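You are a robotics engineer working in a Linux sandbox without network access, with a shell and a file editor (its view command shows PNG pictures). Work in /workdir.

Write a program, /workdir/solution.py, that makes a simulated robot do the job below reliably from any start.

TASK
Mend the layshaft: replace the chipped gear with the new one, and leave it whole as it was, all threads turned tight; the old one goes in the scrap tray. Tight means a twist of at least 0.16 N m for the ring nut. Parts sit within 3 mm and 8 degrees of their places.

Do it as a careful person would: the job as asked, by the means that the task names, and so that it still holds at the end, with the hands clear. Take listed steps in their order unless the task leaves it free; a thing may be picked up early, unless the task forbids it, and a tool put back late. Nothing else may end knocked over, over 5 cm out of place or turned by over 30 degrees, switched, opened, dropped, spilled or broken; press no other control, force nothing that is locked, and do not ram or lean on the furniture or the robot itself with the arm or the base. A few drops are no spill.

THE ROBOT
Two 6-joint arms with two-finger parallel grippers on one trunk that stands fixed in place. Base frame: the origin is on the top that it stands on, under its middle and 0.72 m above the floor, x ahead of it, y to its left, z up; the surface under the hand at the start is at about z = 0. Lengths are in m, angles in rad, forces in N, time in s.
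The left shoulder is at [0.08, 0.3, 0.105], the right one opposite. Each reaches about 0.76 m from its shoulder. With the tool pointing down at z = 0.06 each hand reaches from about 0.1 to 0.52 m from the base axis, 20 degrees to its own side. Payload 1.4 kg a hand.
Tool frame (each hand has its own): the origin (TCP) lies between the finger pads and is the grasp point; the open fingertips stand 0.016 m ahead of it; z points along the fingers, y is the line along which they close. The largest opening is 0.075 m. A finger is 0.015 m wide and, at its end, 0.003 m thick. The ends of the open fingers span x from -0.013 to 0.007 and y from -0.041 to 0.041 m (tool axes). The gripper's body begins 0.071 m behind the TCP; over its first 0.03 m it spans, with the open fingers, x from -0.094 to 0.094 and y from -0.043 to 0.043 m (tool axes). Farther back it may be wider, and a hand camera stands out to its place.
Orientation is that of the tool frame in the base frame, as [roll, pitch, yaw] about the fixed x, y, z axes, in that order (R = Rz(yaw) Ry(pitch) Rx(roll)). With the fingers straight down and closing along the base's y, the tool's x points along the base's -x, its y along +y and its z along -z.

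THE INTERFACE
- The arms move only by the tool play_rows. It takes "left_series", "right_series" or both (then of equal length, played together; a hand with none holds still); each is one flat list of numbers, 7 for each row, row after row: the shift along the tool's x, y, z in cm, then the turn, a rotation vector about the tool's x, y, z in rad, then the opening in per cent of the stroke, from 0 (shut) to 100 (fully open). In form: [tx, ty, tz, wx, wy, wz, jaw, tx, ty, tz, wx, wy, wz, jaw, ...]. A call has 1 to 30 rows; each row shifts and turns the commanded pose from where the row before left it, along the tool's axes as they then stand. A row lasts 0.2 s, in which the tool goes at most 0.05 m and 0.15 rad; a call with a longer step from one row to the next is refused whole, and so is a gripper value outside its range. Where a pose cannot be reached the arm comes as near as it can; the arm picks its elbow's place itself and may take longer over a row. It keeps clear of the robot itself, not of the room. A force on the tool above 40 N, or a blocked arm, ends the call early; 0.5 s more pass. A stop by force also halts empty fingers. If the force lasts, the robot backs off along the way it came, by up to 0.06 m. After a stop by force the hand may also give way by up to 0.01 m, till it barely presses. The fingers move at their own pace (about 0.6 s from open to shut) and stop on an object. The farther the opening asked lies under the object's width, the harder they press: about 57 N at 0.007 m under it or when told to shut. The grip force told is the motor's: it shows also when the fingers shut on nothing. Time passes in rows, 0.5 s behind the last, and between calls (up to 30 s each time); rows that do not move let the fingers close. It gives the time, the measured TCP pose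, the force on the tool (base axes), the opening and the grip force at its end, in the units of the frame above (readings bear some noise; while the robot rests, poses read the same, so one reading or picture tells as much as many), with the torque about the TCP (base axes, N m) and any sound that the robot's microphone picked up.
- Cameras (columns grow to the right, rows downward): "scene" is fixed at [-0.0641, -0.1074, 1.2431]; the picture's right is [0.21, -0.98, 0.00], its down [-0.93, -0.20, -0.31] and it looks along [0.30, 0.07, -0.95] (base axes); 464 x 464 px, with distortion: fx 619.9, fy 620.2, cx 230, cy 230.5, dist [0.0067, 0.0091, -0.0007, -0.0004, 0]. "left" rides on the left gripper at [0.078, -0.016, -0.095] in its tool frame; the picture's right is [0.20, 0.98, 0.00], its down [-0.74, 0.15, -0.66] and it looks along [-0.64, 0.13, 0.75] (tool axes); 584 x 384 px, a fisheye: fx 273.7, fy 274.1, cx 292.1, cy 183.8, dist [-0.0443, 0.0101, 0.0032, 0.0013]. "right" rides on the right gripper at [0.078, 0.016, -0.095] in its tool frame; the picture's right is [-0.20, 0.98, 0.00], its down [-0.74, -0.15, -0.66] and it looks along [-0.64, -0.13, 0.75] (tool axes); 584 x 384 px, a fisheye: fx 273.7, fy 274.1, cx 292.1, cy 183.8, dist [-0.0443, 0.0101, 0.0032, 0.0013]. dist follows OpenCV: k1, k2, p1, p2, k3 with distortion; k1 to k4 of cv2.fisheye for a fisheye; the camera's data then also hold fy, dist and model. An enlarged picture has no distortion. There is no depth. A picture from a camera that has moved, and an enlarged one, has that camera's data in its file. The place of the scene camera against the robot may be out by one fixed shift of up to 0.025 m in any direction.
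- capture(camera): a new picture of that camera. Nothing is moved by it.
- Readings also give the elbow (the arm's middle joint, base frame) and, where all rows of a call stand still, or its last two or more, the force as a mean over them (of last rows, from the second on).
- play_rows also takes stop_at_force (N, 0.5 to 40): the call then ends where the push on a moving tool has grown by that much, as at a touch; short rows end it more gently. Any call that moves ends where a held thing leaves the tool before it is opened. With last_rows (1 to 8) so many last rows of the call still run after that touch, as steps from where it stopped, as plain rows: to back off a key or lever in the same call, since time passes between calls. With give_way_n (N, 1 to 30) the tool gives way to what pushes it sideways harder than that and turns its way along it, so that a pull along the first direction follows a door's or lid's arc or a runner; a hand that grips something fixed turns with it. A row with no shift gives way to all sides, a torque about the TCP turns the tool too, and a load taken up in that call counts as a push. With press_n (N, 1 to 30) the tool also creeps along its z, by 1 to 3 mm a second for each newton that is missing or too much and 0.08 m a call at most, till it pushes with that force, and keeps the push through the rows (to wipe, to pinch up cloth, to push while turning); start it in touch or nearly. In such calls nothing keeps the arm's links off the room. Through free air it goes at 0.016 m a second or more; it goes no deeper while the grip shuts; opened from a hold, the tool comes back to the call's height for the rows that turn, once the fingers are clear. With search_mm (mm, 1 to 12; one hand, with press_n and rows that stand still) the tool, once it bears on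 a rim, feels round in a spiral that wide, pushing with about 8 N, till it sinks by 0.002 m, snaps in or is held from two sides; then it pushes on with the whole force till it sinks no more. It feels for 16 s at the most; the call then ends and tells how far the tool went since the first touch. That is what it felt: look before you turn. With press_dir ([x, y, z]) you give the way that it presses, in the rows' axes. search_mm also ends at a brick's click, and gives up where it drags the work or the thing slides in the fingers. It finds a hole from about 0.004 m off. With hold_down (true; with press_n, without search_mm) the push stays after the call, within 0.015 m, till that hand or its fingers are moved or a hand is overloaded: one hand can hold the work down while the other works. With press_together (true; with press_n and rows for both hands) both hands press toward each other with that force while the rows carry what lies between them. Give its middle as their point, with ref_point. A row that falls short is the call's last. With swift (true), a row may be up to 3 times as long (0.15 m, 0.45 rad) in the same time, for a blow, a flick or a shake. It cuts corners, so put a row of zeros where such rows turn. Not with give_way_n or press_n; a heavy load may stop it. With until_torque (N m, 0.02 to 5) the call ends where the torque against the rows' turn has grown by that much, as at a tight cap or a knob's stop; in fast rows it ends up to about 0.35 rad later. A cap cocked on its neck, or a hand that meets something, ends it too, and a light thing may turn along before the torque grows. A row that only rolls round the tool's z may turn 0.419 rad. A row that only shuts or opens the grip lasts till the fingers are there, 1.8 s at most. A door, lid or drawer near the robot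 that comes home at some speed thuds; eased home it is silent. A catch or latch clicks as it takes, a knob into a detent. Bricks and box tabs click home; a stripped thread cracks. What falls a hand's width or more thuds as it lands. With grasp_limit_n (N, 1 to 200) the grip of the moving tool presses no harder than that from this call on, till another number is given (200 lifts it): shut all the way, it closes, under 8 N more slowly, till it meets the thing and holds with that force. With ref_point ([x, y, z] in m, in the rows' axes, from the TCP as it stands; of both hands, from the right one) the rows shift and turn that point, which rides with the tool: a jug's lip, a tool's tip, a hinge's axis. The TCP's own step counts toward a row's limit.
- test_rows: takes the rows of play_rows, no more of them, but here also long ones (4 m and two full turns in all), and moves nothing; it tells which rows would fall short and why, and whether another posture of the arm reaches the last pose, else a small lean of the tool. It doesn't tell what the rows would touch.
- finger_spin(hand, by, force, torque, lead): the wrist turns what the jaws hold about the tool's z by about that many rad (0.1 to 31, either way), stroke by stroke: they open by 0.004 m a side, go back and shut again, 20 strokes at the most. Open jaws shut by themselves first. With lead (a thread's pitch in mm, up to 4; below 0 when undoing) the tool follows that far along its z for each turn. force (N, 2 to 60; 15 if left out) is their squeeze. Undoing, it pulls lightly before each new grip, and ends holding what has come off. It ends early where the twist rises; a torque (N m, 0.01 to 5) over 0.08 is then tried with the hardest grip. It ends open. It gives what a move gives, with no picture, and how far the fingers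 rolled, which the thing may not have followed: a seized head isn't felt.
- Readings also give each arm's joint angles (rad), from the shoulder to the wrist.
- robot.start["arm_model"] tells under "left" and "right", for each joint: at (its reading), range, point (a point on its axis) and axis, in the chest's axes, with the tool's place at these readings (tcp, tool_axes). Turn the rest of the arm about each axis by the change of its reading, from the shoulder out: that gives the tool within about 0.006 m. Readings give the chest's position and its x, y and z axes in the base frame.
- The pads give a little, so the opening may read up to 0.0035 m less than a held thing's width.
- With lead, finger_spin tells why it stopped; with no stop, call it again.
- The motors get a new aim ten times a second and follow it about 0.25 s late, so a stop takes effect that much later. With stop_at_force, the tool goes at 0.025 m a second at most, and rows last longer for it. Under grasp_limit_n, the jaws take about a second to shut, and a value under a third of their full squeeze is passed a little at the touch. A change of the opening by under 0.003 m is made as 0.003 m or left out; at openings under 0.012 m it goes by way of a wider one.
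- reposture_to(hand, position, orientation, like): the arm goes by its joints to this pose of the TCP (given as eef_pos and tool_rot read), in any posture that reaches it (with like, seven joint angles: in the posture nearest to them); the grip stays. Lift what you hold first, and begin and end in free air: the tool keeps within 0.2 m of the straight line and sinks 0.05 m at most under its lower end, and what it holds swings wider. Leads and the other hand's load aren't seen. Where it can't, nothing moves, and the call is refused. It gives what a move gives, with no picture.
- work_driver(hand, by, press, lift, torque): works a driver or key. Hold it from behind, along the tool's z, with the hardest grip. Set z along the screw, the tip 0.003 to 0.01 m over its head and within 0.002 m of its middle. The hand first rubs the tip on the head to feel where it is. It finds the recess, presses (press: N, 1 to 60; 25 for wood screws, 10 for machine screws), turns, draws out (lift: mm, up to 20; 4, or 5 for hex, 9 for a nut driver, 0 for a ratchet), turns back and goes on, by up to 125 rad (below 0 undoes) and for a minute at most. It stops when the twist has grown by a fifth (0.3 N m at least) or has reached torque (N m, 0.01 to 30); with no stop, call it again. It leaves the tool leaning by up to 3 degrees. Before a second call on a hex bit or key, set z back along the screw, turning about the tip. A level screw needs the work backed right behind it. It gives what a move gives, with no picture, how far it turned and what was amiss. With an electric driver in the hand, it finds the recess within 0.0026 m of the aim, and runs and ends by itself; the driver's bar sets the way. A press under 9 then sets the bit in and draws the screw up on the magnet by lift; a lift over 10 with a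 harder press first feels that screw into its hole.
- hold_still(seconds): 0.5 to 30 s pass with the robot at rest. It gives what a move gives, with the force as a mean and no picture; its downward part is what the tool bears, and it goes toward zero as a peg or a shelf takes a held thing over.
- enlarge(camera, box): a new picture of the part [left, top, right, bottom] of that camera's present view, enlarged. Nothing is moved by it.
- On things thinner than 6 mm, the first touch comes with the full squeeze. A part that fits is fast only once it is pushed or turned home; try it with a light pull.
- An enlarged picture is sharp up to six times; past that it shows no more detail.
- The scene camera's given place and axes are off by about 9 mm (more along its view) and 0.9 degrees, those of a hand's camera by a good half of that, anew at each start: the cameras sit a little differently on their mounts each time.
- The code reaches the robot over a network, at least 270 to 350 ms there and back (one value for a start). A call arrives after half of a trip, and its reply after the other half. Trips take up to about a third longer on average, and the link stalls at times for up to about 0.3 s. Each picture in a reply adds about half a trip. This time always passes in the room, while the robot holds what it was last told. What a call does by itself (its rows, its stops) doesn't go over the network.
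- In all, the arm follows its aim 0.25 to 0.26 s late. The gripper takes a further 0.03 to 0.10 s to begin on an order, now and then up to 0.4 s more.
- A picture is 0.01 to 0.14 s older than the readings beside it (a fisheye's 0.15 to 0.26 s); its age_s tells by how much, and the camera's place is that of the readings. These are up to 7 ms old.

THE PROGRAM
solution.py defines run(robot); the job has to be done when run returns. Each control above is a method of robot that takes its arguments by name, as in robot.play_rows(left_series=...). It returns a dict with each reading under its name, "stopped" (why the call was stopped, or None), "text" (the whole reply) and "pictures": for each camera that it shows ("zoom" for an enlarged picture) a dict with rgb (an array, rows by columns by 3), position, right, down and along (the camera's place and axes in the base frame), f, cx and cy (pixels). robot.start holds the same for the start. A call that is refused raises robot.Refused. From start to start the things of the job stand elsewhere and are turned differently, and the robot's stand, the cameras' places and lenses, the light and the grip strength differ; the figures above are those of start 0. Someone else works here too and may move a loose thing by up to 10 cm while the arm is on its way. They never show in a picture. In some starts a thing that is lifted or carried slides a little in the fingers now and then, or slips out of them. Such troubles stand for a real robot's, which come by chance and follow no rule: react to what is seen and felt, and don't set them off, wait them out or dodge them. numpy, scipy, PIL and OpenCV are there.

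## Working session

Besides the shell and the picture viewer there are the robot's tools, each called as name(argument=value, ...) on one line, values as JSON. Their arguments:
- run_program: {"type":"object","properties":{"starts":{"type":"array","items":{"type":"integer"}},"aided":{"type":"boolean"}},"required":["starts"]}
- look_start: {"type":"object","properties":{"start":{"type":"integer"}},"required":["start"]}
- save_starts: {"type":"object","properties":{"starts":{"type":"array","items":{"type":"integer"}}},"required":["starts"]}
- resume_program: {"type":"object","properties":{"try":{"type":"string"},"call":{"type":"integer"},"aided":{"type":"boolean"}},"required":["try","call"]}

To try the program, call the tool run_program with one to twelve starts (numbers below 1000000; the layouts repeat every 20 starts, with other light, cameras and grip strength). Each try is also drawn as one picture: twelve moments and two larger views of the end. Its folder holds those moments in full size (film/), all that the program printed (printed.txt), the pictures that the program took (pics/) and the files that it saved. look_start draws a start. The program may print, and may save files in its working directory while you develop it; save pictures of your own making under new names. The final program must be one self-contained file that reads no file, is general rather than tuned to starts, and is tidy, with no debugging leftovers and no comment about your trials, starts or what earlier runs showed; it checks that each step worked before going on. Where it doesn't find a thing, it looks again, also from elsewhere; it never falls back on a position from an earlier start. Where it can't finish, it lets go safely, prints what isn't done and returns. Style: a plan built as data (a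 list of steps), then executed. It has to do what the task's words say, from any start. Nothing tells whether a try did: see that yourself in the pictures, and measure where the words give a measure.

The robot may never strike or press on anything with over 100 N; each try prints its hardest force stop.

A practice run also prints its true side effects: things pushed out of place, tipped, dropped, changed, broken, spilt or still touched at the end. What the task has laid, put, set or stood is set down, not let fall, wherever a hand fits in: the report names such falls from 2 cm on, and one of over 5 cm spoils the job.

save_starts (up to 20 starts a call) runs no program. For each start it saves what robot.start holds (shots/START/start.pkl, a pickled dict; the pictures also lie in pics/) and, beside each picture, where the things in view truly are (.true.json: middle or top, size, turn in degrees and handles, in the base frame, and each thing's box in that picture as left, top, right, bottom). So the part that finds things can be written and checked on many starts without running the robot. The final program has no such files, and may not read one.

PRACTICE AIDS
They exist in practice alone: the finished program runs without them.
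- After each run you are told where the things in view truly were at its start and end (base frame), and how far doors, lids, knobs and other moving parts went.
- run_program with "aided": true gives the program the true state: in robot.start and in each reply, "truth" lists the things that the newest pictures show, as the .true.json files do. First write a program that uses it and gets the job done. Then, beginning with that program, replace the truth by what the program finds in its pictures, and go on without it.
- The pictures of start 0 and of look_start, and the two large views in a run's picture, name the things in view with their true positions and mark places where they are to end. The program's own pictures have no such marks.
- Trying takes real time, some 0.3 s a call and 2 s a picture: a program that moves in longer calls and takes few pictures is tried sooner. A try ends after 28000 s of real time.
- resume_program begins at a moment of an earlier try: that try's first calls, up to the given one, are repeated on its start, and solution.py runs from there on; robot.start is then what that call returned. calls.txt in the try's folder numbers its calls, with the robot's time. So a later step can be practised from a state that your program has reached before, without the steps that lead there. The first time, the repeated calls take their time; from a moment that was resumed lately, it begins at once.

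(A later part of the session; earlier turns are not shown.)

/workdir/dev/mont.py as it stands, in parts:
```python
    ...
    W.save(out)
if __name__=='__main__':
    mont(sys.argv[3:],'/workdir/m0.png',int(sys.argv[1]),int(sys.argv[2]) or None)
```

View /workdir/m0.png

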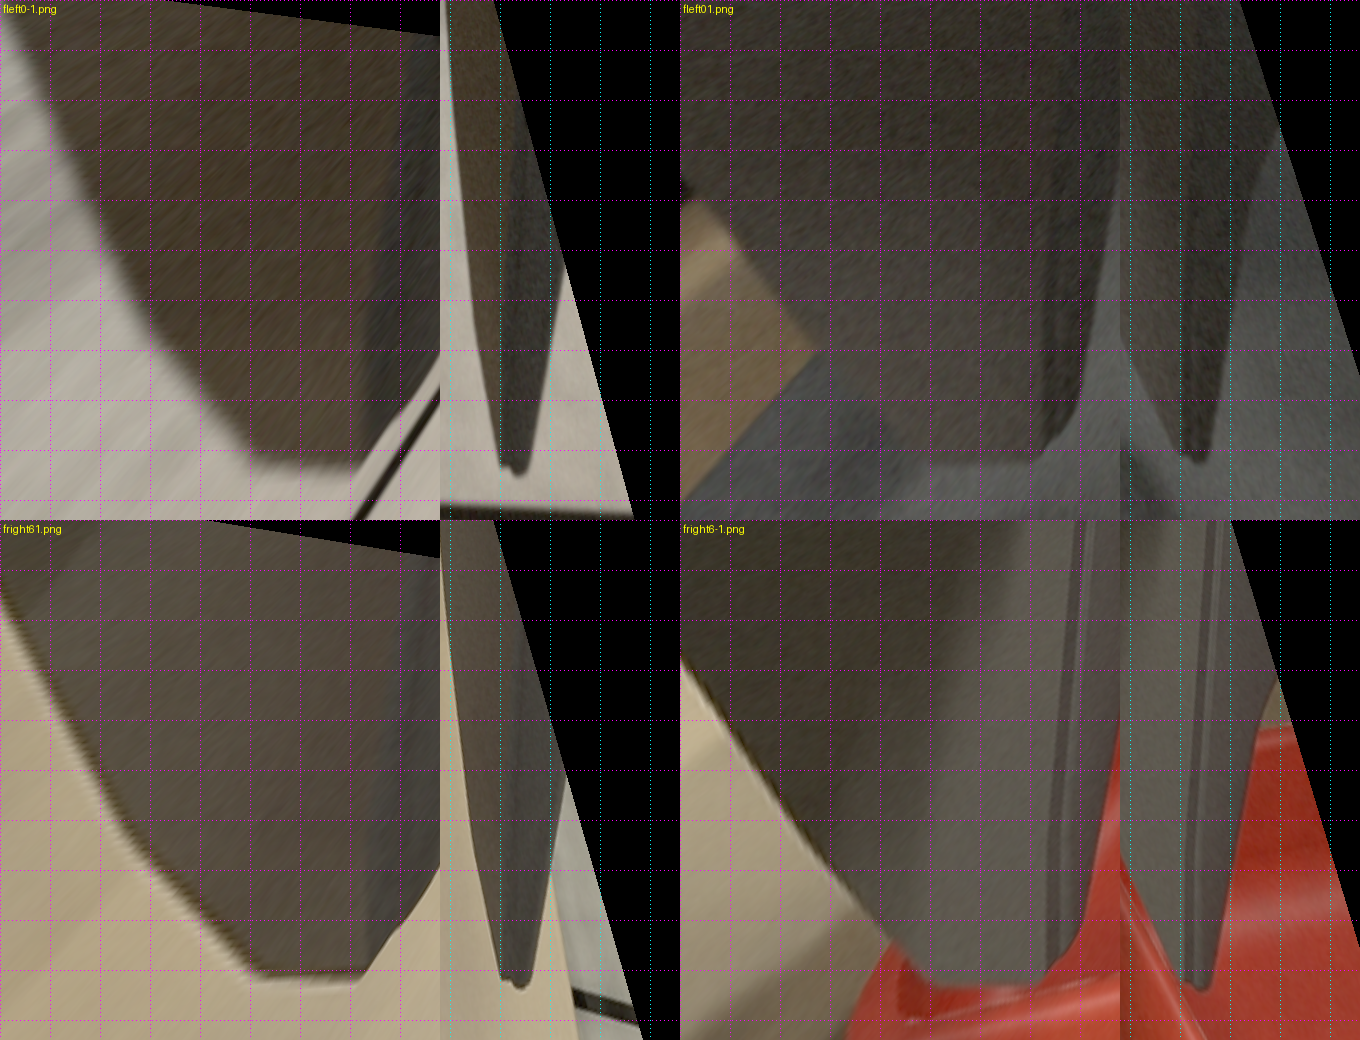

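```bash
cd /workdir
cat > dev/p1_geo.py <<'EOF'
"""Replaces the chipped gear of a gearbox layshaft.

All work is planned in the shaft's frame: origin on the bench under the shaft, z up.
Each hand finds its own joint and camera errors from pictures of the shaft's green plate.
"""
import cv2
import numpy as np
from scipy.ndimage import gaussian_filter1d
from scipy.optimize import least_squares
from scipy.spatial.transform import Rotation

MM = 1e-3
DEG = np.pi / 180
UP = np.array([0.0, 0.0, 1.0])


class Trouble(Exception):
    """A step did not work."""


# ---------------------------------------------------------------- geometry

def pose(position=(0, 0, 0), rotation=np.eye(3)):
    frame = np.eye(4)
    frame[:3, :3], frame[:3, 3] = rotation, position
    return frame


def inverse(frame):
    return pose(-frame[:3, :3].T @ frame[:3, 3], frame[:3, :3].T)


def turn(vector):
    return cv2.Rodrigues(np.asarray(vector, float))[0]


def turn_vector(rotation):
    return Rotation.from_matrix(rotation).as_rotvec()


def twist(six):
    return pose(six[:3], turn(six[3:6]))


def apply(frame, points):
    return np.asarray(points) @ frame[:3, :3].T + frame[:3, 3]


def shifted(frame, by):
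    return pose(frame[:3, 3] + by, frame[:3, :3])


def difference(goal, frame):
    """Shift and turn, in the outer axes, that lead from frame to goal."""
    return np.r_[goal[:3, 3] - frame[:3, 3], turn_vector(goal[:3, :3] @ frame[:3, :3].T)]


def displaced(frame, six):
    return pose(frame[:3, 3] + six[:3], turn(six[3:]) @ frame[:3, :3])


def upright(position, yaw=0.0):
    return pose(position, turn(UP * yaw))


def heading(frame):
    return np.arctan2(-frame[0, 1], frame[1, 1])


def pointing(yaw, lean=0.0):
    """Tool axes with the fingers down, leaning away from the camera about their closing line."""
    return turn(UP * yaw) @ turn([0, -lean, 0]) @ np.diag([-1.0, 1.0, -1.0])


def wrap(angle, period=2 * np.pi):
    return (angle + period / 2) % period - period / 2


def unit(vectors):
    return vectors / (np.linalg.norm(vectors, axis=-1, keepdims=True) + 1e-12)


class Chain:
    """Kinematics of one arm in the base frame."""
    JOINTS = [0, 1, 3, 4, 5, 6]

    def __init__(self, model, chest):
        self.home, self.limits, points, axes = (
            np.array(model[key], float)[self.JOINTS] for key in ("at", "range", "point", "axis"))
        self.points, self.axes = points + chest, unit(axes)
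        self.tool = pose(np.add(model["tcp"], chest),
                         Rotation.from_matrix(np.transpose(model["tool_axes"])).as_matrix())

    def walk(self, joints):
        """The tool's pose and its Jacobian."""
        frame, points, axes = np.eye(4), [], []
        for point, axis, angle in zip(self.points, self.axes, joints - self.home):
            points.append(apply(frame, point))
            axes.append(frame[:3, :3] @ axis)
            rotation = turn(axis * angle)
            frame = frame @ pose(point - rotation @ point, rotation)
        frame = frame @ self.tool
        return frame, np.c_[np.cross(axes, frame[:3, 3] - points), axes].T

    def forward(self, joints):
        return self.walk(joints)[0]

    def solve(self, goal, joints):
        """The joint angles nearest to the given ones that reach the goal, or None."""
        joints = np.array(joints)
        for _ in range(40):
            frame, jacobian = self.walk(joints)
            error = difference(goal, frame)
            if np.abs(error).max() < 1e-5:
                return joints
            step = np.linalg.solve(jacobian.T @ jacobian + 1e-6 * np.eye(6), jacobian.T @ error)
            joints += step * min(1.0, 0.4 / np.abs(step).max())
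        return None

EOF
cat > dev/p2_vis.py <<'EOF'

# ---------------------------------------------------------------- pictures

class View:
    """A picture with its lens."""

    def __init__(self, picture):
        self.image = np.asarray(picture["rgb"], np.float32)
        self.focal = np.array([picture["f"], picture.get("fy", picture["f"])])
        self.centre = np.array([picture["cx"], picture["cy"]])
        self.fisheye = picture["dist"] if picture.get("model") == "fisheye" else None
        axes = np.c_[picture["right"], picture["down"], picture["along"]]
        self.told = pose(picture["position"], Rotation.from_matrix(axes).as_matrix())

    def project(self, points):
        """Pixels of points given in the camera's frame."""
        flat, depth = points[..., :2], points[..., 2:]
        if self.fisheye is None:
            return flat / np.maximum(depth, 1e-4) * self.focal + self.centre
        radius = np.linalg.norm(flat, axis=-1, keepdims=True) + 1e-12
        angle = np.arctan2(radius, depth)
        bent = angle * np.polyval(np.r_[self.fisheye[::-1], 1], angle ** 2)
        return flat / radius * bent * self.focal + self.centre

    def sample(self, pixels, image=None):
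        """Colours at these pixels; NaN outside the picture."""
        image = self.image if image is None else image
        grid = pixels.reshape(-1, pixels.shape[-2], 2).astype(np.float32)
        colours = cv2.remap(image, grid, None, cv2.INTER_LINEAR, borderValue=(np.nan,) * 4)
        return colours.reshape(pixels.shape[:-1] + image.shape[2:])

    def outline(self, frame, points, tangents):
        """Pixels of edge points and the edges' normals in the picture."""
        pixels = self.project(apply(frame, points))
        along = unit(self.project(apply(frame, points + 1e-4 * tangents)) - pixels)
        return pixels, np.stack([-along[..., 1], along[..., 0]], -1)

    def from_above(self, camera, middle, half, cell):
        """The picture laid on the level plane through middle, and that plane's points."""
        steps = np.arange(-half, half + cell / 2, cell)
        grid = np.stack(np.meshgrid(steps, steps, [0.0], indexing="ij"), -1)[:, :, 0] + middle
        return self.sample(self.project(apply(inverse(camera), grid))), grid


def greenness(colours):
    return (colours[..., 1] - colours[..., 0]) / (colours[..., 1] + colours[..., 0] + 12)


def darkness(colours):
    return -np.log(colours.mean(-1) + 12)


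def trace(view, frame, points, tangents, reach, measure):
    """Looks across each model edge, reach pixels either way, for the steepest change.

    measure turns the colours along those lines into the steepness that counts. Gives the
    model points, the pixels found, the normals and the steepness there.
    """
    pixels, normals = view.outline(frame, points, tangents)
    steps = np.arange(-reach - 4, reach + 4.1, 0.5)
    lines = pixels[:, None] + steps[:, None] * normals[:, None]
    along = normals[:, None, ::-1] * [1, -1]
    steep = np.nan_to_num(measure(sum(view.sample(lines + k * along) for k in (-1, 0, 1)) / 3))
    best = steep[:, 8:-8].argmax(1) + 8
    before, peak, after = (steep[np.arange(len(best)), best + k] for k in (-1, 0, 1))
    fine = np.clip((before - after) / np.minimum(before - 2 * peak + after, -1e-9) / 2, -1, 1)
    found = pixels + (steps[best] + fine / 2)[:, None] * normals
    return points, found, normals, np.where((peak >= before) & (peak >= after), peak, 0)


def falling(quantity):
    return lambda colours: -2 * gaussian_filter1d(quantity(colours), 2.0, axis=1, order=1)


def clear(edges, least):
    return tuple(column[edges[3] > least] for column in edges)


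def misfit(view, frame, edges):
    points, found, normals, _ = edges
    return ((view.project(apply(frame, points)) - found) * normals).sum(1)


def robust(residuals, size, slack):
    """Minimises residuals(x) -> (measured, prior); far-off measurements count little."""
    def weighed(x):
        measured, prior = residuals(x)
        return np.r_[np.sign(measured) * np.sqrt(np.log1p((measured / slack) ** 2)), prior]
    return least_squares(weighed, np.zeros(size), x_scale=0.01, max_nfev=15).x


def polyline(corners, spacing):
    points, tangents = [], []
    for start, end in zip(corners[:-1], corners[1:]):
        count = max(1, round(np.linalg.norm(end - start) / spacing))
        points.append(start + np.outer((np.arange(count) + 0.5) / count, end - start))
        tangents.append(np.tile(unit(end - start), (count, 1)))
    return np.vstack(points), np.vstack(tangents)


def circle(radius, height, count):
    angles = np.arange(count) * 2 * np.pi / count
    outward = np.c_[np.cos(angles), np.sin(angles), np.zeros(count)]
    return outward * radius + UP * height, np.cross(UP, outward)


# ---------------------------------------------------------------- the plate and the fingers

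BOARD_TOP = 12 * MM
PLATE_HALF = np.array([60, 70]) * MM
PLATE_TOP = 27.2 * MM
SHAFT_TOP = 126 * MM
TIP_AHEAD = 16 * MM
FINGER_OUTLINE = np.array([[-13, 0, 5.5], [-4.5, 0, 16], [6, 0, 16], [6, 1.0, 16.2],
                           [6, 2.2, 16.7], [6, 3.1, 15.6], [6, 6.1, -1]]) * MM


def plate_outline(eye):
    """The plate's edges against the board, as seen from eye."""
    corners = np.array([[1, -1], [1, 1], [-1, 1], [-1, -1], [1, -1]]) * PLATE_HALF
    points, tangents = polyline(np.c_[corners, np.full(5, PLATE_TOP)], 2.5 * MM)
    facing = ((eye - points) * np.cross(tangents, UP)).sum(1) > 0
    by_cleat = np.abs((points * tangents).sum(1)) < 30 * MM
    points[facing, 2] = BOARD_TOP + 1 * MM
    return points[~(facing & by_cleat)], tangents[~(facing & by_cleat)]


def fit_plate(view, camera, reaches):
    """Refines the camera's pose in the shaft's frame; gives it and how many edge points agree."""
    spread = np.r_[[20 * MM] * 3, [5 * DEG] * 3]
    agreeing = 0
    for reach in reaches:
        edges = clear(trace(view, inverse(camera), *plate_outline(camera[:3, 3]), reach,
                            falling(greenness)), 0.035)
        if len(edges[0]) < 20:
            return camera, 0
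        camera = camera @ twist(robust(
            lambda x: (misfit(view, inverse(camera @ twist(x)), edges), x / spread), 6, reach / 8))
        agreeing = int((np.abs(misfit(view, inverse(camera), edges)) < 0.6).sum())
    return camera, agreeing


def find_plate(view, camera):
    """The rough pose of the plate in the frame that the camera is given in, or None."""
    cell = 2 * MM
    colours, grid = view.from_above(camera, [0.3, 0, PLATE_TOP], 0.3, cell)
    green = np.nan_to_num(greenness(cv2.GaussianBlur(colours, (0, 0), 1))) > 0.1
    green = cv2.morphologyEx(green.astype(np.uint8), cv2.MORPH_OPEN, np.ones((3, 3)))
    count, labels = cv2.connectedComponents(green)
    best, found = 0.6, None
    for label in range(1, count):
        points = grid[labels == label][:, :2].astype(np.float32)
        middle, sides, angle = cv2.minAreaRect(points)
        if len(points) * cell ** 2 < 0.4 * np.prod(2 * PLATE_HALF):
            continue
        error = np.abs(np.log(np.sort(sides) / (2 * PLATE_HALF))).sum()
        if error < best:
            best, found = error, upright([*middle, 0], wrap(angle * DEG, np.pi / 2))
    return found


def finger_outline(side, width):
    corners = (FINGER_OUTLINE + [0, width / 2, 0]) * [1, side, 1]
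    return polyline(corners[::-side], 0.7 * MM)


def fit_mount(views, mount, width):
    """The camera's true pose on the gripper, from the open fingertips in like pictures."""
    view = views[0]
    shade = darkness(cv2.GaussianBlur(np.max([v.image for v in views], 0), (0, 0), 1.2))
    slope = np.stack(np.gradient(shade)[::-1], -1)
    slope = (slope / (np.linalg.norm(slope, axis=-1, keepdims=True) + 0.03)).astype(np.float32)
    shifts = np.stack(np.meshgrid(*[np.arange(-60, 61)] * 2), -1).reshape(-1, 1, 2)
    outlines = [finger_outline(side, width) for side in (-1, 1)]
    tips, seen = [], []
    for points, tangents in outlines:
        pixels, normals = view.outline(inverse(mount), points, tangents)
        score = -np.nansum(view.sample(pixels + shifts, slope) * normals, (1, 2))
        tips.append(points.mean(0))
        seen.append(view.project(apply(inverse(mount), tips[-1])) + shifts[score.argmax(), 0])
    shift = least_squares(lambda x: (view.project(apply(
        inverse(shifted(mount, x)), tips)) - seen).ravel(), np.zeros(3), x_scale=MM).x
    mount = shifted(mount, shift)
    points, tangents = (np.vstack(column) for column in zip(*outlines))
    spread = np.r_[[5 * MM] * 3, [0.1 * DEG] * 3]
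    for reach in (5, 3, 2):
        traced = [clear(trace(v, inverse(mount), points, tangents, reach, falling(darkness)), 0.06)
                  for v in views]
        edges = tuple(np.concatenate(column) for column in zip(*traced))
        mount = displaced(mount, robust(lambda x: (
            misfit(view, inverse(displaced(mount, x)), edges), x / spread), 6, 0.7))
    agreeing = (np.abs(misfit(view, inverse(mount), edges)) < 1).sum()
    return mount, agreeing / (len(points) * len(views))

EOF
cat > dev/t5.py <<'EOF'
import pickle,time
exec(open('dev/p1_geo.py').read()+open('dev/p2_vis.py').read())
np.set_printoptions(precision=2,suppress=True,linewidth=200)
def readT(r,side): return pose(r[side+'_eef_pos'],Rotation.from_euler('xyz',r[side+'_tool_rot']).as_matrix())
for s,side,S in ((3,'left',[.32,.05,0]),(8,'right',[.27,-.05,0])):
    st,log=pickle.load(open(f'runs/005_start{s}/log.pkl','rb'))
    vs=[View(l[3]) for l in log[4:]]
    M0=inverse(readT(log[4][1],side))@vs[0].told
    for sub in (vs[:5],vs[5:10],vs[10:15],vs[15:20]):
        t=time.time();M,ok=fit_mount(sub,M0,0.075);print(difference(M,M0)*[1e3,1e3,1e3,57,57,57],ok,time.time()-t)
    for k,(tag,r,raw,z) in enumerate(log[:23]):
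        if tag[0]=='f':continue
        v=View(z);w=View(raw);t=time.time()
        P=find_plate(w,w.told)
        T,n0=fit_plate(w,inverse(pose(S))@w.told,(25,12,4))
        T,n=fit_plate(v,T,(8,3,3))
        e=trace(v,inverse(T),*circle(5*MM,SHAFT_TOP,40),8,falling(lambda c:-darkness(c)))
        f=robust(lambda x:(misfit(v,inverse(T)@pose([x[0],x[1],0]),((e[0]-UP*SHAFT_TOP)*(1+x[2]/.005)+UP*SHAFT_TOP,)+e[1:]),[]),3,1)
        pe=clear(trace(v,inverse(T),*plate_outline(T[:3,3]),3,falling(greenness)),.035);m=misfit(v,inverse(T),pe);low=pe[0][:,2]<.02
        print(k,None if P is None else (P[:2,3]*1e3,round(heading(P)/DEG)),n0,n,f*1e3,'low',low.sum(),np.median(m[low]) if low.any() else '', np.median(pe[3]),round(time.time()-t,2))
EOF
python3 dev/t5.py
```

```text
[-6.13 -2.65  4.18 -0.38 -0.31  0.  ] 0.9603174603174603 0.12758898735046387
[-6.24 -2.58  3.99 -0.34 -0.25  0.  ] 0.8158730158730159 0.0900716781616211
[-6.08 -2.81  4.32 -0.45 -0.35 -0.02] 0.9888888888888889 0.0907735824584961
[-6.03 -2.67  4.34 -0.37 -0.36 -0.01] 0.9936507936507937 0.08790326118469238
4 None 104 102 [-1.35 -2.   -0.21] low 16 0.019653070717908214 0.0601169 0.06
5 None 110 116 [-1.57 -0.72  0.6 ] low 16 -0.0006192205473793079 0.06123937 0.06
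6 None 148 151 [-1.03  0.96  1.04] low 0  0.062952265 0.06
7 None 153 155 [-0.84 -0.21  0.12] low 32 0.01975305192158075 0.061079916 0.05
8 (array([319.74,  51.21]), 2) 139 159 [-1.29 -0.49  1.06] low 32 0.022656008601028857 0.061158005 0.06
9 None 150 146 [-0.71 -1.16  1.05] low 0  0.06354122 0.06
10 None 136 165 [-0.58 -0.97  1.04] low 0  0.0619547 0.05
11 None 161 148 [-0.6  -1.01  1.05] low 0  0.0640591 0.06
12 None 138 159 [-1.29 -0.41  1.06] low 32 0.018867416307197217 0.061149225 0.06
13 None 156 153 [-0.86 -0.29  0.12] low 32 0.06200702302112276 0.061562236 0.05
14 None 158 152 [-0.82 -0.24  0.12] low 32 0.005750086391297413 0.06174132 0.06
15 None 129 140 [-1.01  0.58  1.07] low 20 0.05061809346040212 0.052408874 0.06
16 None 132 148 [-0.56 -0.09  0.25] low 23 0.033524032681966055 0.05187666 0.06
17 None 119 118 [0.22 0.27 0.12] low 0  0.05946753 0.06
18 None 127 140 [-0.58  0.    0.2 ] low 14 0.047627514227880696 0.052329637 0.07
19 None 142 140 [-1.01  0.73  1.12] low 18 0.17564596235619556 0.05298572 0.07
20 None 98 92 [-0.96 -0.25  0.46] low 12 0.1649894528077489 0.059793524 0.07
21 None 65 57 [-2.41 -0.07 -0.53] low 0  0.060329817 0.06
22 None 93 86 [-1.05 -0.31  0.69] low 11 0.14457549154648416 0.05927282 0.06
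[ 2.67  0.26 -1.07  0.33 -0.31  0.02] 0.9746031746031746 0.09386372566223145
[ 2.58  0.42 -1.09  0.4  -0.28  0.06] 0.9920634920634921 0.09322452545166016
[ 2.76  0.31 -0.98  0.39 -0.36 -0.01] 0.9857142857142858 0.1000509262084961
[ 2.67  0.24 -1.04  0.3  -0.3   0.05] 0.9380952380952381 0.09846210479736328
4 (array([261., -21.]), 0) 36 43 [-0.49 -0.06  0.88] low 8 -0.03502192115387578 0.06919477 0.07
5 (array([261., -23.]), 0) 121 115 [-2.51  1.77  0.26] low 17 -0.02575710788348364 0.06513649 0.06
6 (array([258.72, -27.32]), -2) 139 149 [-1.44 -0.61  1.07] low 32 0.009776548948072342 0.06420427 0.06
7 (array([262.25, -26.76]), -2) 140 140 [-1.26  1.03  0.08] low 32 0.05122042074761908 0.057244454 0.06
8 (array([264.75, -23.92]), -5) 135 139 [-0.64 -1.01  0.1 ] low 23 0.05812146142077311 0.057560023 0.06
9 None 115 123 [-0.19 -0.07  0.17] low 0  0.06364413 0.06
10 None 109 133 [0.74 0.14 0.2 ] low 12 0.0956898778670286 0.05695393 0.05
11 None 121 114 [-0.1  -0.04  0.19] low 0  0.06444791 0.06
12 (array([262.85, -24.26]), -4) 136 140 [-0.57 -0.64  0.13] low 20 0.0973638296120578 0.059793133 0.06
13 (array([262., -26.]), 0) 137 141 [-1.15  1.18  0.11] low 32 0.015925000421583194 0.058111258 0.06
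14 (array([260., -25.]), 0) 136 151 [-1.38 -0.74  1.05] low 32 0.008809697115736492 0.06418608 0.06
15 (array([257., -26.]), 0) 81 78 [-0.71 -0.03  0.29] low 0  0.066536665 0.07
16 None 153 165 [-0.47 -1.97  0.96] low 24 0.04882292263168646 0.058901034 0.06
17 (array([255., -26.]), 0) 164 148 [ 1.01 -1.22  1.05] low 0  0.061478116 0.06
18 None 151 161 [-0.05 -1.88  1.02] low 24 0.048990301787428026 0.059123013 0.06
19 (array([257.17, -27.45]), -2) 157 157 [-0.03 -1.6   1.04] low 24 0.005413679085851158 0.06463156 0.06
20 (array([262., -22.]), 0) 38 35 [-0.74  0.19  0.21] low 14 0.08599438145700515 0.068147585 0.08
21 (array([ 510.82, -149.22]), -7) 34 33 [ 1.75  0.49 -0.08] low 0  0.06844875 0.06
22 (array([266.78, -19.11]), 22) 37 40 [3.2  0.76 0.24] low 7 0.008451799862027163 0.06896944 0.07
```

```bash
cd /workdir; sed -i 's/falling(greenness)), 0.035)/falling(greenness)), 0.025)/' dev/p2_vis.py; cat > dev/p3_hand.py <<'EOF'

# ---------------------------------------------------------------- the arms

STROKE = 75 * MM
WORK_BOX = [172, 0, 412, 240]


class Link:
    """The robot with its newest readings."""

    def __init__(self, robot):
        self.robot, self.readings = robot, robot.start

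    def call(self, control, **arguments):
        self.readings = {**self.readings, **getattr(self.robot, control)(**arguments)}
        return self.readings


class Hand:
    """One arm, moved by the true pose of its tool in the shaft's frame."""

    def __init__(self, link, side):
        self.link, self.side = link, side
        self.sign = 1 if side == "left" else -1
        start = link.robot.start
        self.chain = Chain(start["arm_model"][side], np.array(start["chest position"]))
        told = pose(start[side + "_eef_pos"],
                    Rotation.from_euler("xyz", start[side + "_tool_rot"]).as_matrix())
        self.mount = inverse(told) @ View(start["pictures"][side]).told
        self.base = np.eye(4)
        self.offsets, self.tip, self.fix = np.zeros(6), np.zeros(3), np.zeros(6)
        self.sightings = []
        self.jaw = STROKE
        self.aim = self.joints

    def read(self, name):
        return np.array(self.link.readings[f"{self.side}_{name}"])

    @property
    def joints(self):
        return self.read("joint angles")[Chain.JOINTS]

    @property
    def width(self):
        return float(self.read("width"))

    @property
    def tool(self):
        return self.tool_at(self.joints)

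    @property
    def camera(self):
        return self.tool @ self.mount

    def tool_at(self, joints):
        frame = self.base @ self.chain.forward(joints + self.offsets) @ pose(self.tip)
        return displaced(frame, self.fix)

    def bearing(self, position):
        """The direction from the arm's foot to a position."""
        away = np.asarray(position) - apply(self.base, self.chain.points[0])
        return np.arctan2(away[1], away[0])

    def solve(self, goal, margin=0.0):
        """Joint readings for a tool pose; None if it is out of reach."""
        seed = self.chain.home.copy()
        outward = self.bearing(goal[:3, 3])
        seed[0] = self.chain.axes[0, 2] * wrap(outward - heading(self.base @ pose(
            rotation=pointing(0))))
        seed[5] = self.chain.axes[5, 2] * wrap(heading(goal) - outward)
        joints = self.chain.solve(
            inverse(self.base) @ displaced(goal, -self.fix) @ pose(-self.tip), seed)
        if joints is None or joints[2] < 0.3 + 4 * margin:
            return None
        joints -= self.offsets
        low, high = self.chain.limits.T
        return joints if np.all((joints > low + margin) & (joints < high - margin)) else None

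    def rows(self, start, stops, speed):
        """Rows from joint angles start through stops, each of (joint angles, opening)."""
        rows, frame = [], self.chain.forward(start)
        for joints, jaw in stops:
            gap = difference(self.chain.forward(joints), frame)
            count = int(max(np.linalg.norm(gap[:3]) / speed, np.linalg.norm(gap[3:]) / 0.13)) + 1
            while True:
                frames = [self.chain.forward(q) for q in np.linspace(start, joints, count + 1)]
                steps = [inverse(a) @ b for a, b in zip(frames, frames[1:])]
                steps = np.array([np.r_[s[:3, 3] * 100, turn_vector(s[:3, :3])] for s in steps])
                if (np.linalg.norm(steps.reshape(-1, 2, 3), axis=2) < [4.5, 0.145]).all():
                    break
                count += 1
            opening = float(np.clip(100 * jaw / STROKE, 0, 100))
            rows += [np.round(step, 6).tolist() + [opening] for step in steps]
            start, frame = joints, frames[-1]
        return rows

    def play(self, stops, speed, from_aim=False, **options):
        """Goes through the stops; gives the reason if the robot stopped short."""
        rows = self.rows(self.aim if from_aim else self.joints, stops, speed)
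        self.aim, self.jaw = stops[-1]
        for first in range(0, len(rows), 30):
            series = {self.side + "_series": sum(rows[first:first + 30], [])}
            stopped = self.link.call("play_rows", **series, **options)["stopped"]
            if stopped:
                self.aim = self.joints
                return stopped
        return None

    def move(self, *goals, speed=30 * MM, jaw=None, from_aim=False, **options):
        stops = [(self.solve(goal), self.jaw if jaw is None else jaw) for goal in goals]
        if any(joints is None for joints, _ in stops):
            raise Trouble(f"the {self.side} hand does not reach a pose")
        return self.play(stops, speed, from_aim, **options)

    def set_jaw(self, width, **options):
        return self.play([(self.aim, width)], MM, True, **options)

    def look(self, box=None):
        if box is None:
            return View(self.link.call("capture", camera=self.side)["pictures"][self.side])
        return View(self.link.call("enlarge", camera=self.side, box=box)["pictures"]["zoom"])

    def believe(self, camera):
        """Takes this camera pose as the true one here and near by."""
        self.fix = np.zeros(6)
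        self.fix = difference(camera @ inverse(self.mount), self.tool)

    def calibrate(self):
        """Fits the joints' zeros and the arm's place to the sightings of the plate."""
        base = self.base
        spread = np.r_[[3 * DEG] * 6, 30 * MM, 30 * MM, MM, 5 * DEG, [MM] * 3]
        noise = np.r_[[0.7 * MM] * 3, [0.25 * DEG] * 3]

        def adopt(x):
            self.offsets, self.base, self.tip = x[:6], upright(x[6:9], x[9]) @ base, x[10:]
            self.base[2, 3], self.fix = x[8], np.zeros(6)

        def residuals(x):
            adopt(x)
            return np.concatenate([difference(camera @ inverse(self.mount), self.tool_at(joints))
                                   / noise for joints, camera in self.sightings] + [x / spread])

        fit = least_squares(residuals, np.zeros(13), x_scale=spread, loss="soft_l1", f_scale=2)
        adopt(fit.x)
        return np.sqrt(np.mean(fit.fun[:-13] ** 2))

EOF
cat > dev/x_common.py <<'EOF'

import pickle, os
np.set_printoptions(precision=2,suppress=True,linewidth=200)
K=np.array([1e3,1e3,1e3,1/DEG,1/DEG,1/DEG])
LOG=[]
def rec(tag,hand,view):
    LOG.append(dict(tag=tag,side=hand.side,q=hand.joints,width=hand.width,cam=hand.camera,mount=hand.mount,rgb=view.image.astype(np.uint8),focal=view.focal,centre=view.centre,fisheye=view.fisheye,truth=hand.link.readings.get('truth')))
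def say(tag,hand,st=None):
    T=hand.tool
    print(tag,'t',hand.link.readings['time'],'p',T[:3,3]*1e3,'yaw %.1f'%(heading(T)/DEG),'lag',difference(hand.tool_at(hand.aim),T)*K,'F',hand.read('force'),'M',hand.read('wrist_torque'),'w %.1f'%(hand.width*1e3),hand.read('grasp_force'),st or '',hand.link.readings.get('sound') or '')
def dump(hands):
    pickle.dump(LOG,open('log.pkl','wb'))
    pickle.dump({h.side:{k:v for k,v in h.__dict__.items() if k not in('link','chain')}|{'chain':h.chain.__dict__} for h in hands},open('state.pkl','wb'))
def load(link,path):
    hs={}
    for side,d in pickle.load(open(path,'rb')).items():
        h=Hand.__new__(Hand);h.__dict__.update(d);h.link=link;c=Chain.__new__(Chain);c.__dict__.update(d['chain']);h.chain=c;hs[side]=h
    return hs
def stance(hand,position,heights,rolls=(0,),leans=range(0,35,2),off=0):
    for lean in leans:
        if all(hand.solve(pose(np.r_[position[:2],z],pointing(hand.bearing(position)+hand.sign*r*DEG,lean*DEG)),0.03) is not None for z in heights for r in rolls):
            return lean*DEG
def survey(hand):
    s=hand.sign
    hand.move(shifted(hand.tool,[-0.08,0,0.04]),pose([0.23,0.17*s,0.19],pointing(-50*DEG*s,12*DEG)))
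    view=hand.look();rec('lookout',hand,view)
    plate=find_plate(view,hand.camera);print(plate[:2,3],heading(plate))
    hand.base=inverse(plate)
    camera,n=fit_plate(view,hand.camera,(20,10,4,2));print(n,difference(camera,hand.camera)*K)
    hand.believe(camera)
    views=[]
    for roll,z,extra in ((0,.175,4),(60,.17,0),(-60,.17,0),(-30,.16,0),(30,.16,0),(90,.16,0)):
        lean=stance(hand,np.zeros(3),[z],[roll])
        if lean is None: continue
        hand.move(pose([0,0,z],pointing(hand.bearing(np.zeros(3))+s*roll*DEG,lean+extra*DEG)))
        view=hand.look(WORK_BOX)
        camera,n=fit_plate(view,hand.camera,(30,15,6,3));print(roll,lean/DEG,n,difference(camera,hand.camera)*K)
        views.append(view)
        if n>50: hand.sightings.append((hand.joints,camera));hand.believe(camera)
        rec('survey',hand,view)
    m0=hand.mount
    hand.mount,ok=fit_mount(views,hand.mount,hand.width);print('mount',difference(hand.mount,m0)*K,ok)
    print('calib',hand.calibrate(),hand.offsets/DEG,hand.tip*1e3,hand.base[:3,3]*1e3)
def sight(hand,tag='sight'):
    view=hand.look(WORK_BOX)
    camera,n=fit_plate(view,hand.camera,(10,4,3));print('  sight',n,difference(camera,hand.camera)*K)
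    if n>40: hand.believe(camera)
    rec(tag,hand,view)
EOF
cat > dev/x1.py <<'EOF'
def run(robot):
    link=Link(robot);L=Hand(link,'left');R=Hand(link,'right')
    try:
        survey(L)
        h=L;O=np.zeros(3)
        lean=stance(h,O,[.128,.15],(0,30,60));print('lean',lean/DEG)
        y0=h.bearing(O)
        def at(z,roll): 
            R=pointing(y0+roll*DEG,lean)
            return pose(np.r_[0,0,z]-R@[0,0,TIP_AHEAD],R)
        h.move(at(.134,0),jaw=.045);sight(h)
        h.move(at(.134,0));sight(h)
        say('down',h,h.move(at(.1155,0),speed=4*MM));sight(h)
        say('down',h,h.move(at(.1155,0),speed=4*MM));sight(h)
        say('shut',h,h.set_jaw(0));sight(h)
        for k in range(1,7):
            say('turn',h,h.move(at(.1155,10*k),from_aim=True));sight(h)
        say('open',h,h.set_jaw(.04));sight(h)
    finally: dump([L,R])
EOF
cat > dev/build.sh <<'EOF'
cd /workdir; cat dev/p1_geo.py dev/p2_vis.py dev/p3_hand.py dev/x_common.py "$@" > solution.py
EOF
sh dev/build.sh dev/x1.py
```

```text
(no output)
```

run_program(starts=[3], aided=true)

```text
start 3: the program crashed; ended at 4 s after 2 calls; force stops 0; side effects: none; picture: runs/007_start3/film.png
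truly, at the start (base frame, m): large gear middle [0.32, 0.05, 0.052], turned -90.0 degrees; new gear middle [0.316, -0.079, 0.018], turned -116.0 degrees; small gear middle [0.32, 0.05, 0.096], turned -90.0 degrees; bronze spacer middle [0.32, 0.05, 0.063], turned -90.0 degrees; shaft bearing middle [0.32, 0.05, 0.108], turned -90.0 degrees; ring nut middle [0.32, 0.05, 0.119], turned -90.0 degrees; chipped gear middle [0.32, 0.05, 0.074], turned -90.0 degrees; scrap tray top [0.34, -0.24, 0.016], turned -90.0 degrees; scrap tray middle [0.34, -0.24, 0.026], turned -90.0 degrees; gearbox board middle [0.325, 0.05, 0.01], turned -90.0 degrees; splined shaft middle [0.32, 0.05, 0.069], turned -90.0 degrees; leaflet middle [0.58, 0.05, 0.133], turned -90.0 degrees; mudguard middle [0.503, -0.598, 0.069], turned -90.0 degrees; old engine middle [0.336, -0.706, 0.132], turned -90.0 degrees; polish pot middle [0.656, -0.645, 0.015], turned -90.0 degrees
truly, at the end (base frame, m): large gear middle [0.32, 0.05, 0.052], turned -90.0 degrees; new gear middle [0.316, -0.079, 0.018], turned -116.0 degrees; small gear middle [0.32, 0.05, 0.096], turned -90.0 degrees; bronze spacer middle [0.32, 0.05, 0.085], turned -90.0 degrees; shaft bearing middle [0.32, 0.05, 0.108], turned -90.0 degrees; ring nut middle [0.32, 0.05, 0.119], turned -90.0 degrees; chipped gear middle [0.32, 0.05, 0.074], turned -90.0 degrees; scrap tray top [0.34, -0.24, 0.016], turned -90.0 degrees; scrap tray middle [0.34, -0.24, 0.026], turned -90.0 degrees; splined shaft middle [0.32, 0.05, 0.069], turned -90.0 degrees; gearbox board middle [0.325, 0.05, 0.01], turned -90.0 degrees; mudguard middle [0.503, -0.598, 0.069], turned -90.0 degrees; leaflet middle [0.58, 0.05, 0.133], turned -90.0 degrees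; old engine middle [0.336, -0.706, 0.132], turned -90.0 degrees; polish pot middle [0.656, -0.645, 0.015], turned -90.0 degrees
Traceback (most recent call last):
  File "solution.py", line 511, in run
    survey(L)
    ~~~~~~^^^
  File "solution.py", line 486, in survey
    plate=find_plate(view,hand.camera);print(plate[:2,3],heading(plate))
                                             ~~~~~^^^^^^
TypeError: 'NoneType' object is not subscriptable
```

```bash
cd /workdir; ls runs/007_start3 runs/007_start3/pics; cat > dev/t6.py <<'EOF'
import pickle,sys,glob,json
exec(open('dev/p1_geo.py').read()+open('dev/p2_vis.py').read())
def loadview(f):
    p=json.load(open(f[:-4]+'.json'));p['rgb']=cv2.imread(f)[...,::-1].copy()
    return View({k:(np.array(v) if isinstance(v,list) else v) for k,v in p.items()})
if __name__=='__main__':
    v=loadview(sys.argv[1])
    c,g=v.from_above(v.told,[.3,0,PLATE_TOP],.3,2*MM)
    gr=np.nan_to_num(greenness(cv2.GaussianBlur(c,(0,0),1)))
    a=np.hstack([np.nan_to_num(c),np.clip(128+400*gr,0,255)[...,None].repeat(3,2),(255*(gr>.1))[...,None].repeat(3,2)]).astype(np.uint8)
    a=np.pad(a,((0,384-len(a)),(0,0),(0,0)))
    cv2.imwrite('m0.png',np.hstack([v.image.astype(np.uint8),a])[...,::-1])
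EOF
python3 dev/t6.py $(ls runs/007_start3/pics/*left.png | tail -1)
```

```text
runs/007_start3:
calls.txt
film
film.png
log.pkl
pics
printed.txt
solution.py
state.pkl

runs/007_start3/pics:
000_left.json
000_left.png
000_right.json
000_right.png
000_scene.json
000_scene.png
002_left.json
002_left.png
```

View /workdir/m0.png

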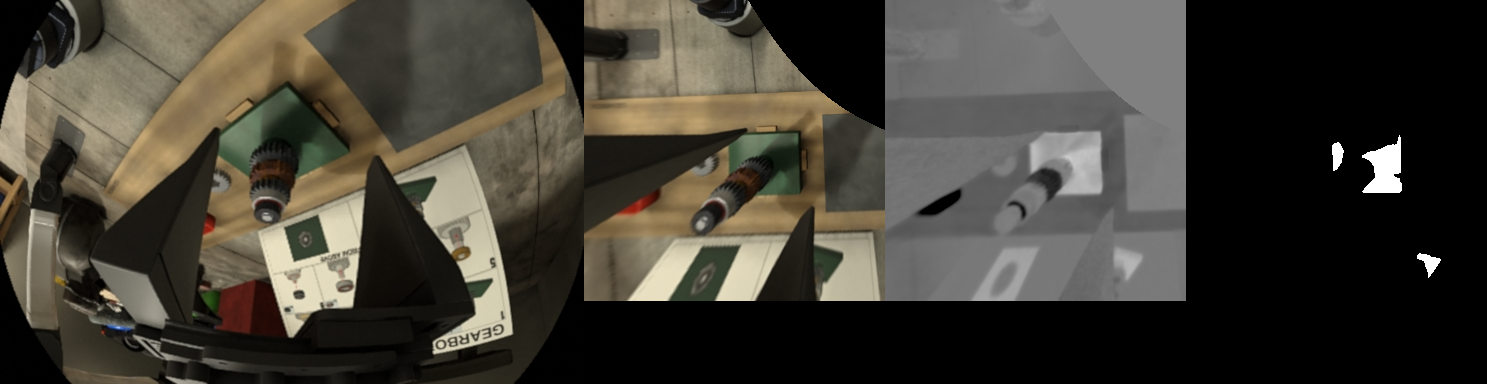

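```bash
cd /workdir; python3 - <<'EOF'
s=open('dev/p2_vis.py').read()
a=s.index('def find_plate');b=s.index('def finger_outline')
s=s[:a]+'''def find_rectangle(view, camera, middle, half_sides, shade, yaws):
    """The pose and score of the level rectangle whose shade best exceeds that of its surround."""
    cell, border = 4 * MM, 20 * MM
    colours, grid = view.from_above(camera, middle, 0.32, cell)
    shades = np.nan_to_num(shade(colours))
    steps = np.arange(-30, 31) * cell
    offsets = np.stack(np.meshgrid(steps, steps, indexing="ij"), -1)
    best, found = -np.inf, None
    for yaw in yaws:
        beyond = (np.abs(offsets @ turn(UP * yaw)[:2, :2]) - half_sides).max(-1)
        inside, around = (beyond < 0) & (beyond > -1.5 * border), (beyond > 0) & (beyond < border)
        score = cv2.filter2D(shades, -1, inside / inside.sum() - around / around.sum(),
                             borderType=cv2.BORDER_CONSTANT)
        if score.max() > best:
            best = score.max()
            found = upright(grid[np.unravel_index(score.argmax(), score.shape)] * [1, 1, 0], yaw)
    return found, best


def find_plate(view, camera):
    """The rough pose of the plate in the base frame, or None."""
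    plate, score = find_rectangle(view, camera, [0.25, 0, PLATE_TOP], PLATE_HALF,
                                  lambda colours: np.clip(greenness(colours), -0.15, 0.15),
                                  np.arange(-44, 45, 4) * DEG)
    return plate if score > 0.06 else None


'''+s[b:]
open('dev/p2_vis.py','w').write(s)
s=open('dev/x_common.py').read()
s=s.replace("pose([0.23,0.17*s,0.19],pointing(-50*DEG*s,12*DEG))","pose([0.25,0.16*s,0.2],pointing(-55*DEG*s,18*DEG))")
open('dev/x_common.py','w').write(s)
EOF
python3 - <<'EOF'
import sys;sys.path.insert(0,'dev')
from t6 import *
v=loadview('runs/007_start3/pics/002_left.png')
P=find_plate(v,v.told);print(P[:3,3],heading(P)/DEG,fit_plate(v,inverse(P)@v.told,(20,10,4,2))[1])
EOF
sh dev/build.sh dev/x1.py
```

```text
[0.326 0.06  0.   ] -0.0 108
```

run_program(starts=[3])

```text
start 3: the program ran to its end; ended at 43 s after 36 calls; force stops 0; side effects: none; picture: runs/008_start3/film.png
truly, at the start (base frame, m): large gear middle [0.32, 0.05, 0.052], turned -90.0 degrees; new gear middle [0.316, -0.079, 0.018], turned -116.0 degrees; small gear middle [0.32, 0.05, 0.096], turned -90.0 degrees; bronze spacer middle [0.32, 0.05, 0.063], turned -90.0 degrees; shaft bearing middle [0.32, 0.05, 0.108], turned -90.0 degrees; ring nut middle [0.32, 0.05, 0.119], turned -90.0 degrees; chipped gear middle [0.32, 0.05, 0.074], turned -90.0 degrees; scrap tray top [0.34, -0.24, 0.016], turned -90.0 degrees; scrap tray middle [0.34, -0.24, 0.026], turned -90.0 degrees; gearbox board middle [0.325, 0.05, 0.01], turned -90.0 degrees; splined shaft middle [0.32, 0.05, 0.069], turned -90.0 degrees; leaflet middle [0.58, 0.05, 0.133], turned -90.0 degrees; mudguard middle [0.503, -0.598, 0.069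], turned -90.0 degrees; old engine middle [0.336, -0.706, 0.132], turned -90.0 degrees; polish pot middle [0.656, -0.645, 0.015], turned -90.0 degrees
truly, at the end (base frame, m): large gear middle [0.32, 0.05, 0.052], turned -90.0 degrees; new gear middle [0.316, -0.079, 0.018], turned -116.0 degrees; small gear middle [0.32, 0.05, 0.096], turned -90.0 degrees; bronze spacer middle [0.32, 0.05, 0.085], turned -90.0 degrees; shaft bearing middle [0.32, 0.05, 0.108], turned -90.0 degrees; ring nut middle [0.32, 0.05, 0.12], turned -31.0 degrees; chipped gear middle [0.32, 0.05, 0.074], turned -90.0 degrees; scrap tray top [0.34, -0.24, 0.016], turned -90.0 degrees; splined shaft middle [0.32, 0.05, 0.069], turned -90.0 degrees; gearbox board middle [0.325, 0.05, 0.01], turned -90.0 degrees; scrap tray middle [0.34, -0.24, 0.026], turned -90.0 degrees; leaflet middle [0.58, 0.05, 0.133], turned -90.0 degrees; mudguard middle [0.503, -0.598, 0.069], turned -90.0 degrees; old engine middle [0.336, -0.706, 0.132], turned -90.0 degrees; polish pot middle [0.656, -0.645, 0.015], turned -90.0 degrees
3 0.06] -0.0
120 [ 7.02 14.56  5.91 -0.63  0.87 -2.25]
0 8.0 122 [ 4.87 -7.35 -6.98  1.41  0.19 -0.15]
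60 8.0 122 [ 2.44 11.47  2.88 -1.65  0.71  0.05]
-60 10.0 126 [ -6.01 -10.47  -0.66   0.67  -0.46   0.24]
-30 6.0 127 [ 6.83  1.99  0.27 -0.65  1.09 -0.52]
30 4.0 134 [-3.85  1.08 -1.    0.77 -1.77  0.45]
mount [-5.92 -2.39  4.2  -0.43 -0.33  0.03] 0.9888888888888889
calib 1.9449920780003618 [-0.35 -0.9   1.29  0.67 -1.66 -1.4 ] [ 1.23  1.42 -0.05] [-315.84  -47.12   -0.05]
lean 2.0
  sight 134 [ 1.52  0.65 -1.23  0.02  0.08  0.37]
  sight 134 [-0.15 -0.31 -0.04 -0.12 -0.12 -0.06]
down t 25.8 p [ -1.3    0.74 130.14] yaw -45.3 lag [ 0.91 -0.35  1.35 -0.09 -0.54  0.14] F [ 5.8 -6.2  3. ] M [0.05 0.02 0.05] w 44.9 0.1  
  sight 134 [ 0.07 -1.04  0.14  0.19  0.09 -0.04]
down t 27.4 p [ -0.3   -0.16 131.06] yaw -45.2 lag [-0.09  0.56  0.43 -0.04 -0.39  0.07] F [ 0.5 -0.4 -2.4] M [0.04 0.   0.04] w 44.9 0.1  
  sight 132 [-0.64  0.03 -0.01  0.09  0.1  -0.13]
shut t 29.1 p [ -1.04   0.18 131.15] yaw -45.4 lag [-0.25  0.24  0.14  0.21  0.02  0.07] F [ 4.9 -6.2  1.9] M [0.14 0.14 0.02] w 26.7 55.2  
  sight 129 [ 0.62 -0.59  0.11  0.07  0.06 -0.  ]
turn t 30.9 p [ -0.19   0.36 131.05] yaw -37.1 lag [-0.27 -0.04  0.44 -0.01 -0.15  1.94] F [ 4.3 -5.4  1.3] M [ 0.13 -0.05 -0.3 ] w 26.7 54.7  
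  sight 132 [-0.61 -0.89  0.36  0.12 -0.04 -0.37]
turn t 32.8 p [ -1.25  -0.84 131.74] yaw -26.6 lag [ 0.74  1.08 -0.25  0.19  0.08  1.42] F [ 4.8 -7.5  2.9] M [ 0.27  0.05 -0.2 ] w 26.7 55.5  
  sight 142 [-0.34 -1.12 -0.18  0.22 -0.04  0.17]
turn t 34.7 p [ -1.15  -1.39 131.73] yaw -15.5 lag [ 0.61  1.53 -0.24  0.28  0.    0.37] F [ 6.5 -8.1  2.8] M [ 0.32  0.13 -0.08] w 26.7 55.1  
  sight 133 [-2.19  1.68 -0.79 -0.5  -0.49  0.06]
turn t 36.5 p [ -2.57  -0.75 131.2 ] yaw -5.9 lag [ 2.01  0.8   0.29  0.18 -0.74  0.73] F [-0.6 -1.2  0.7] M [-0.2  -0.15 -0.08] w 26.7 54.8  
  sight 143 [ 2.42  4.57  1.12 -1.19  0.53 -0.2 ]
turn t 38.4 p [ -2.1    0.43 131.56] yaw 3.5 lag [ 1.54 -0.48 -0.07  0.57 -1.19  1.35] F [ 1.9  0.1 -0.1] M [-0.53  0.   -0.08] w 26.7 55.1  
  sight 149 [1.85 0.12 0.23 0.1  0.12 0.28]
turn t 40.1 p [ -1.66  -0.12 131.18] yaw 13.7 lag [ 1.12 -0.03  0.31  0.23 -0.61  1.09] F [ 5.6 -2.5  2.5] M [-0.43  0.11 -0.05] w 26.7 54.8  
  sight 133 [1.76 0.19 0.36 0.26 0.02 0.14]
open t 42.0 p [  1.06  -0.65 132.6 ] yaw 14.5 lag [ 0.04  1.27 -0.62  0.39 -0.43  0.51] F [-1.9  1.7 -2.1] M [ 0.    0.03 -0.03] w 39.7 0.1  
  sight 130 [-0.39 -0.53  0.14  0.09 -0.21  0.07]
```

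```bash
cd /workdir
cat > dev/x2.py <<'EOF'
def truth(link,name):
    return [(t['centre'],t['yaw'],t['tilt']) for t in link.readings.get('truth',[]) if t['name']==name and 'centre' in t]
def run(robot):
    link=Link(robot);hs=load(link,'/workdir/runs/008_start3/state.pkl');L=hs['left'];R=hs['right']
    try:
        h=L;O=np.zeros(3)
        lean=stance(h,O,[.128,.15],(-45,0,45));print('lean',lean/DEG)
        y0=h.bearing(O)
        def at(z,roll): 
            R=pointing(y0+roll*DEG,lean)
            return pose(np.r_[0,0,z]-R@[0,0,TIP_AHEAD],R)
        z=.116
        for k in range(9):
            h.move(*[at(z,r) for r in np.linspace((heading(h.tool)-y0)/DEG,-45,8)[1:]]);sight(h)
            h.move(at(z,-45));
            say('shut',h,h.set_jaw(0.0245))
            say('turn',h,h.move(*[at(z+.0005*(r+45)/90,r) for r in np.linspace(-45,45,13)[1:]],from_aim=True));sight(h,'turned')
            z+=.0005
            print(truth(link,'ring nut'),truth(link,'splined shaft'))
            rec('nut',h,h.look([250,100,350,200]))
            h.set_jaw(.038)
    finally: dump([L,R])
EOF
sh dev/build.sh dev/x2.py
```

```text
(no output)
```

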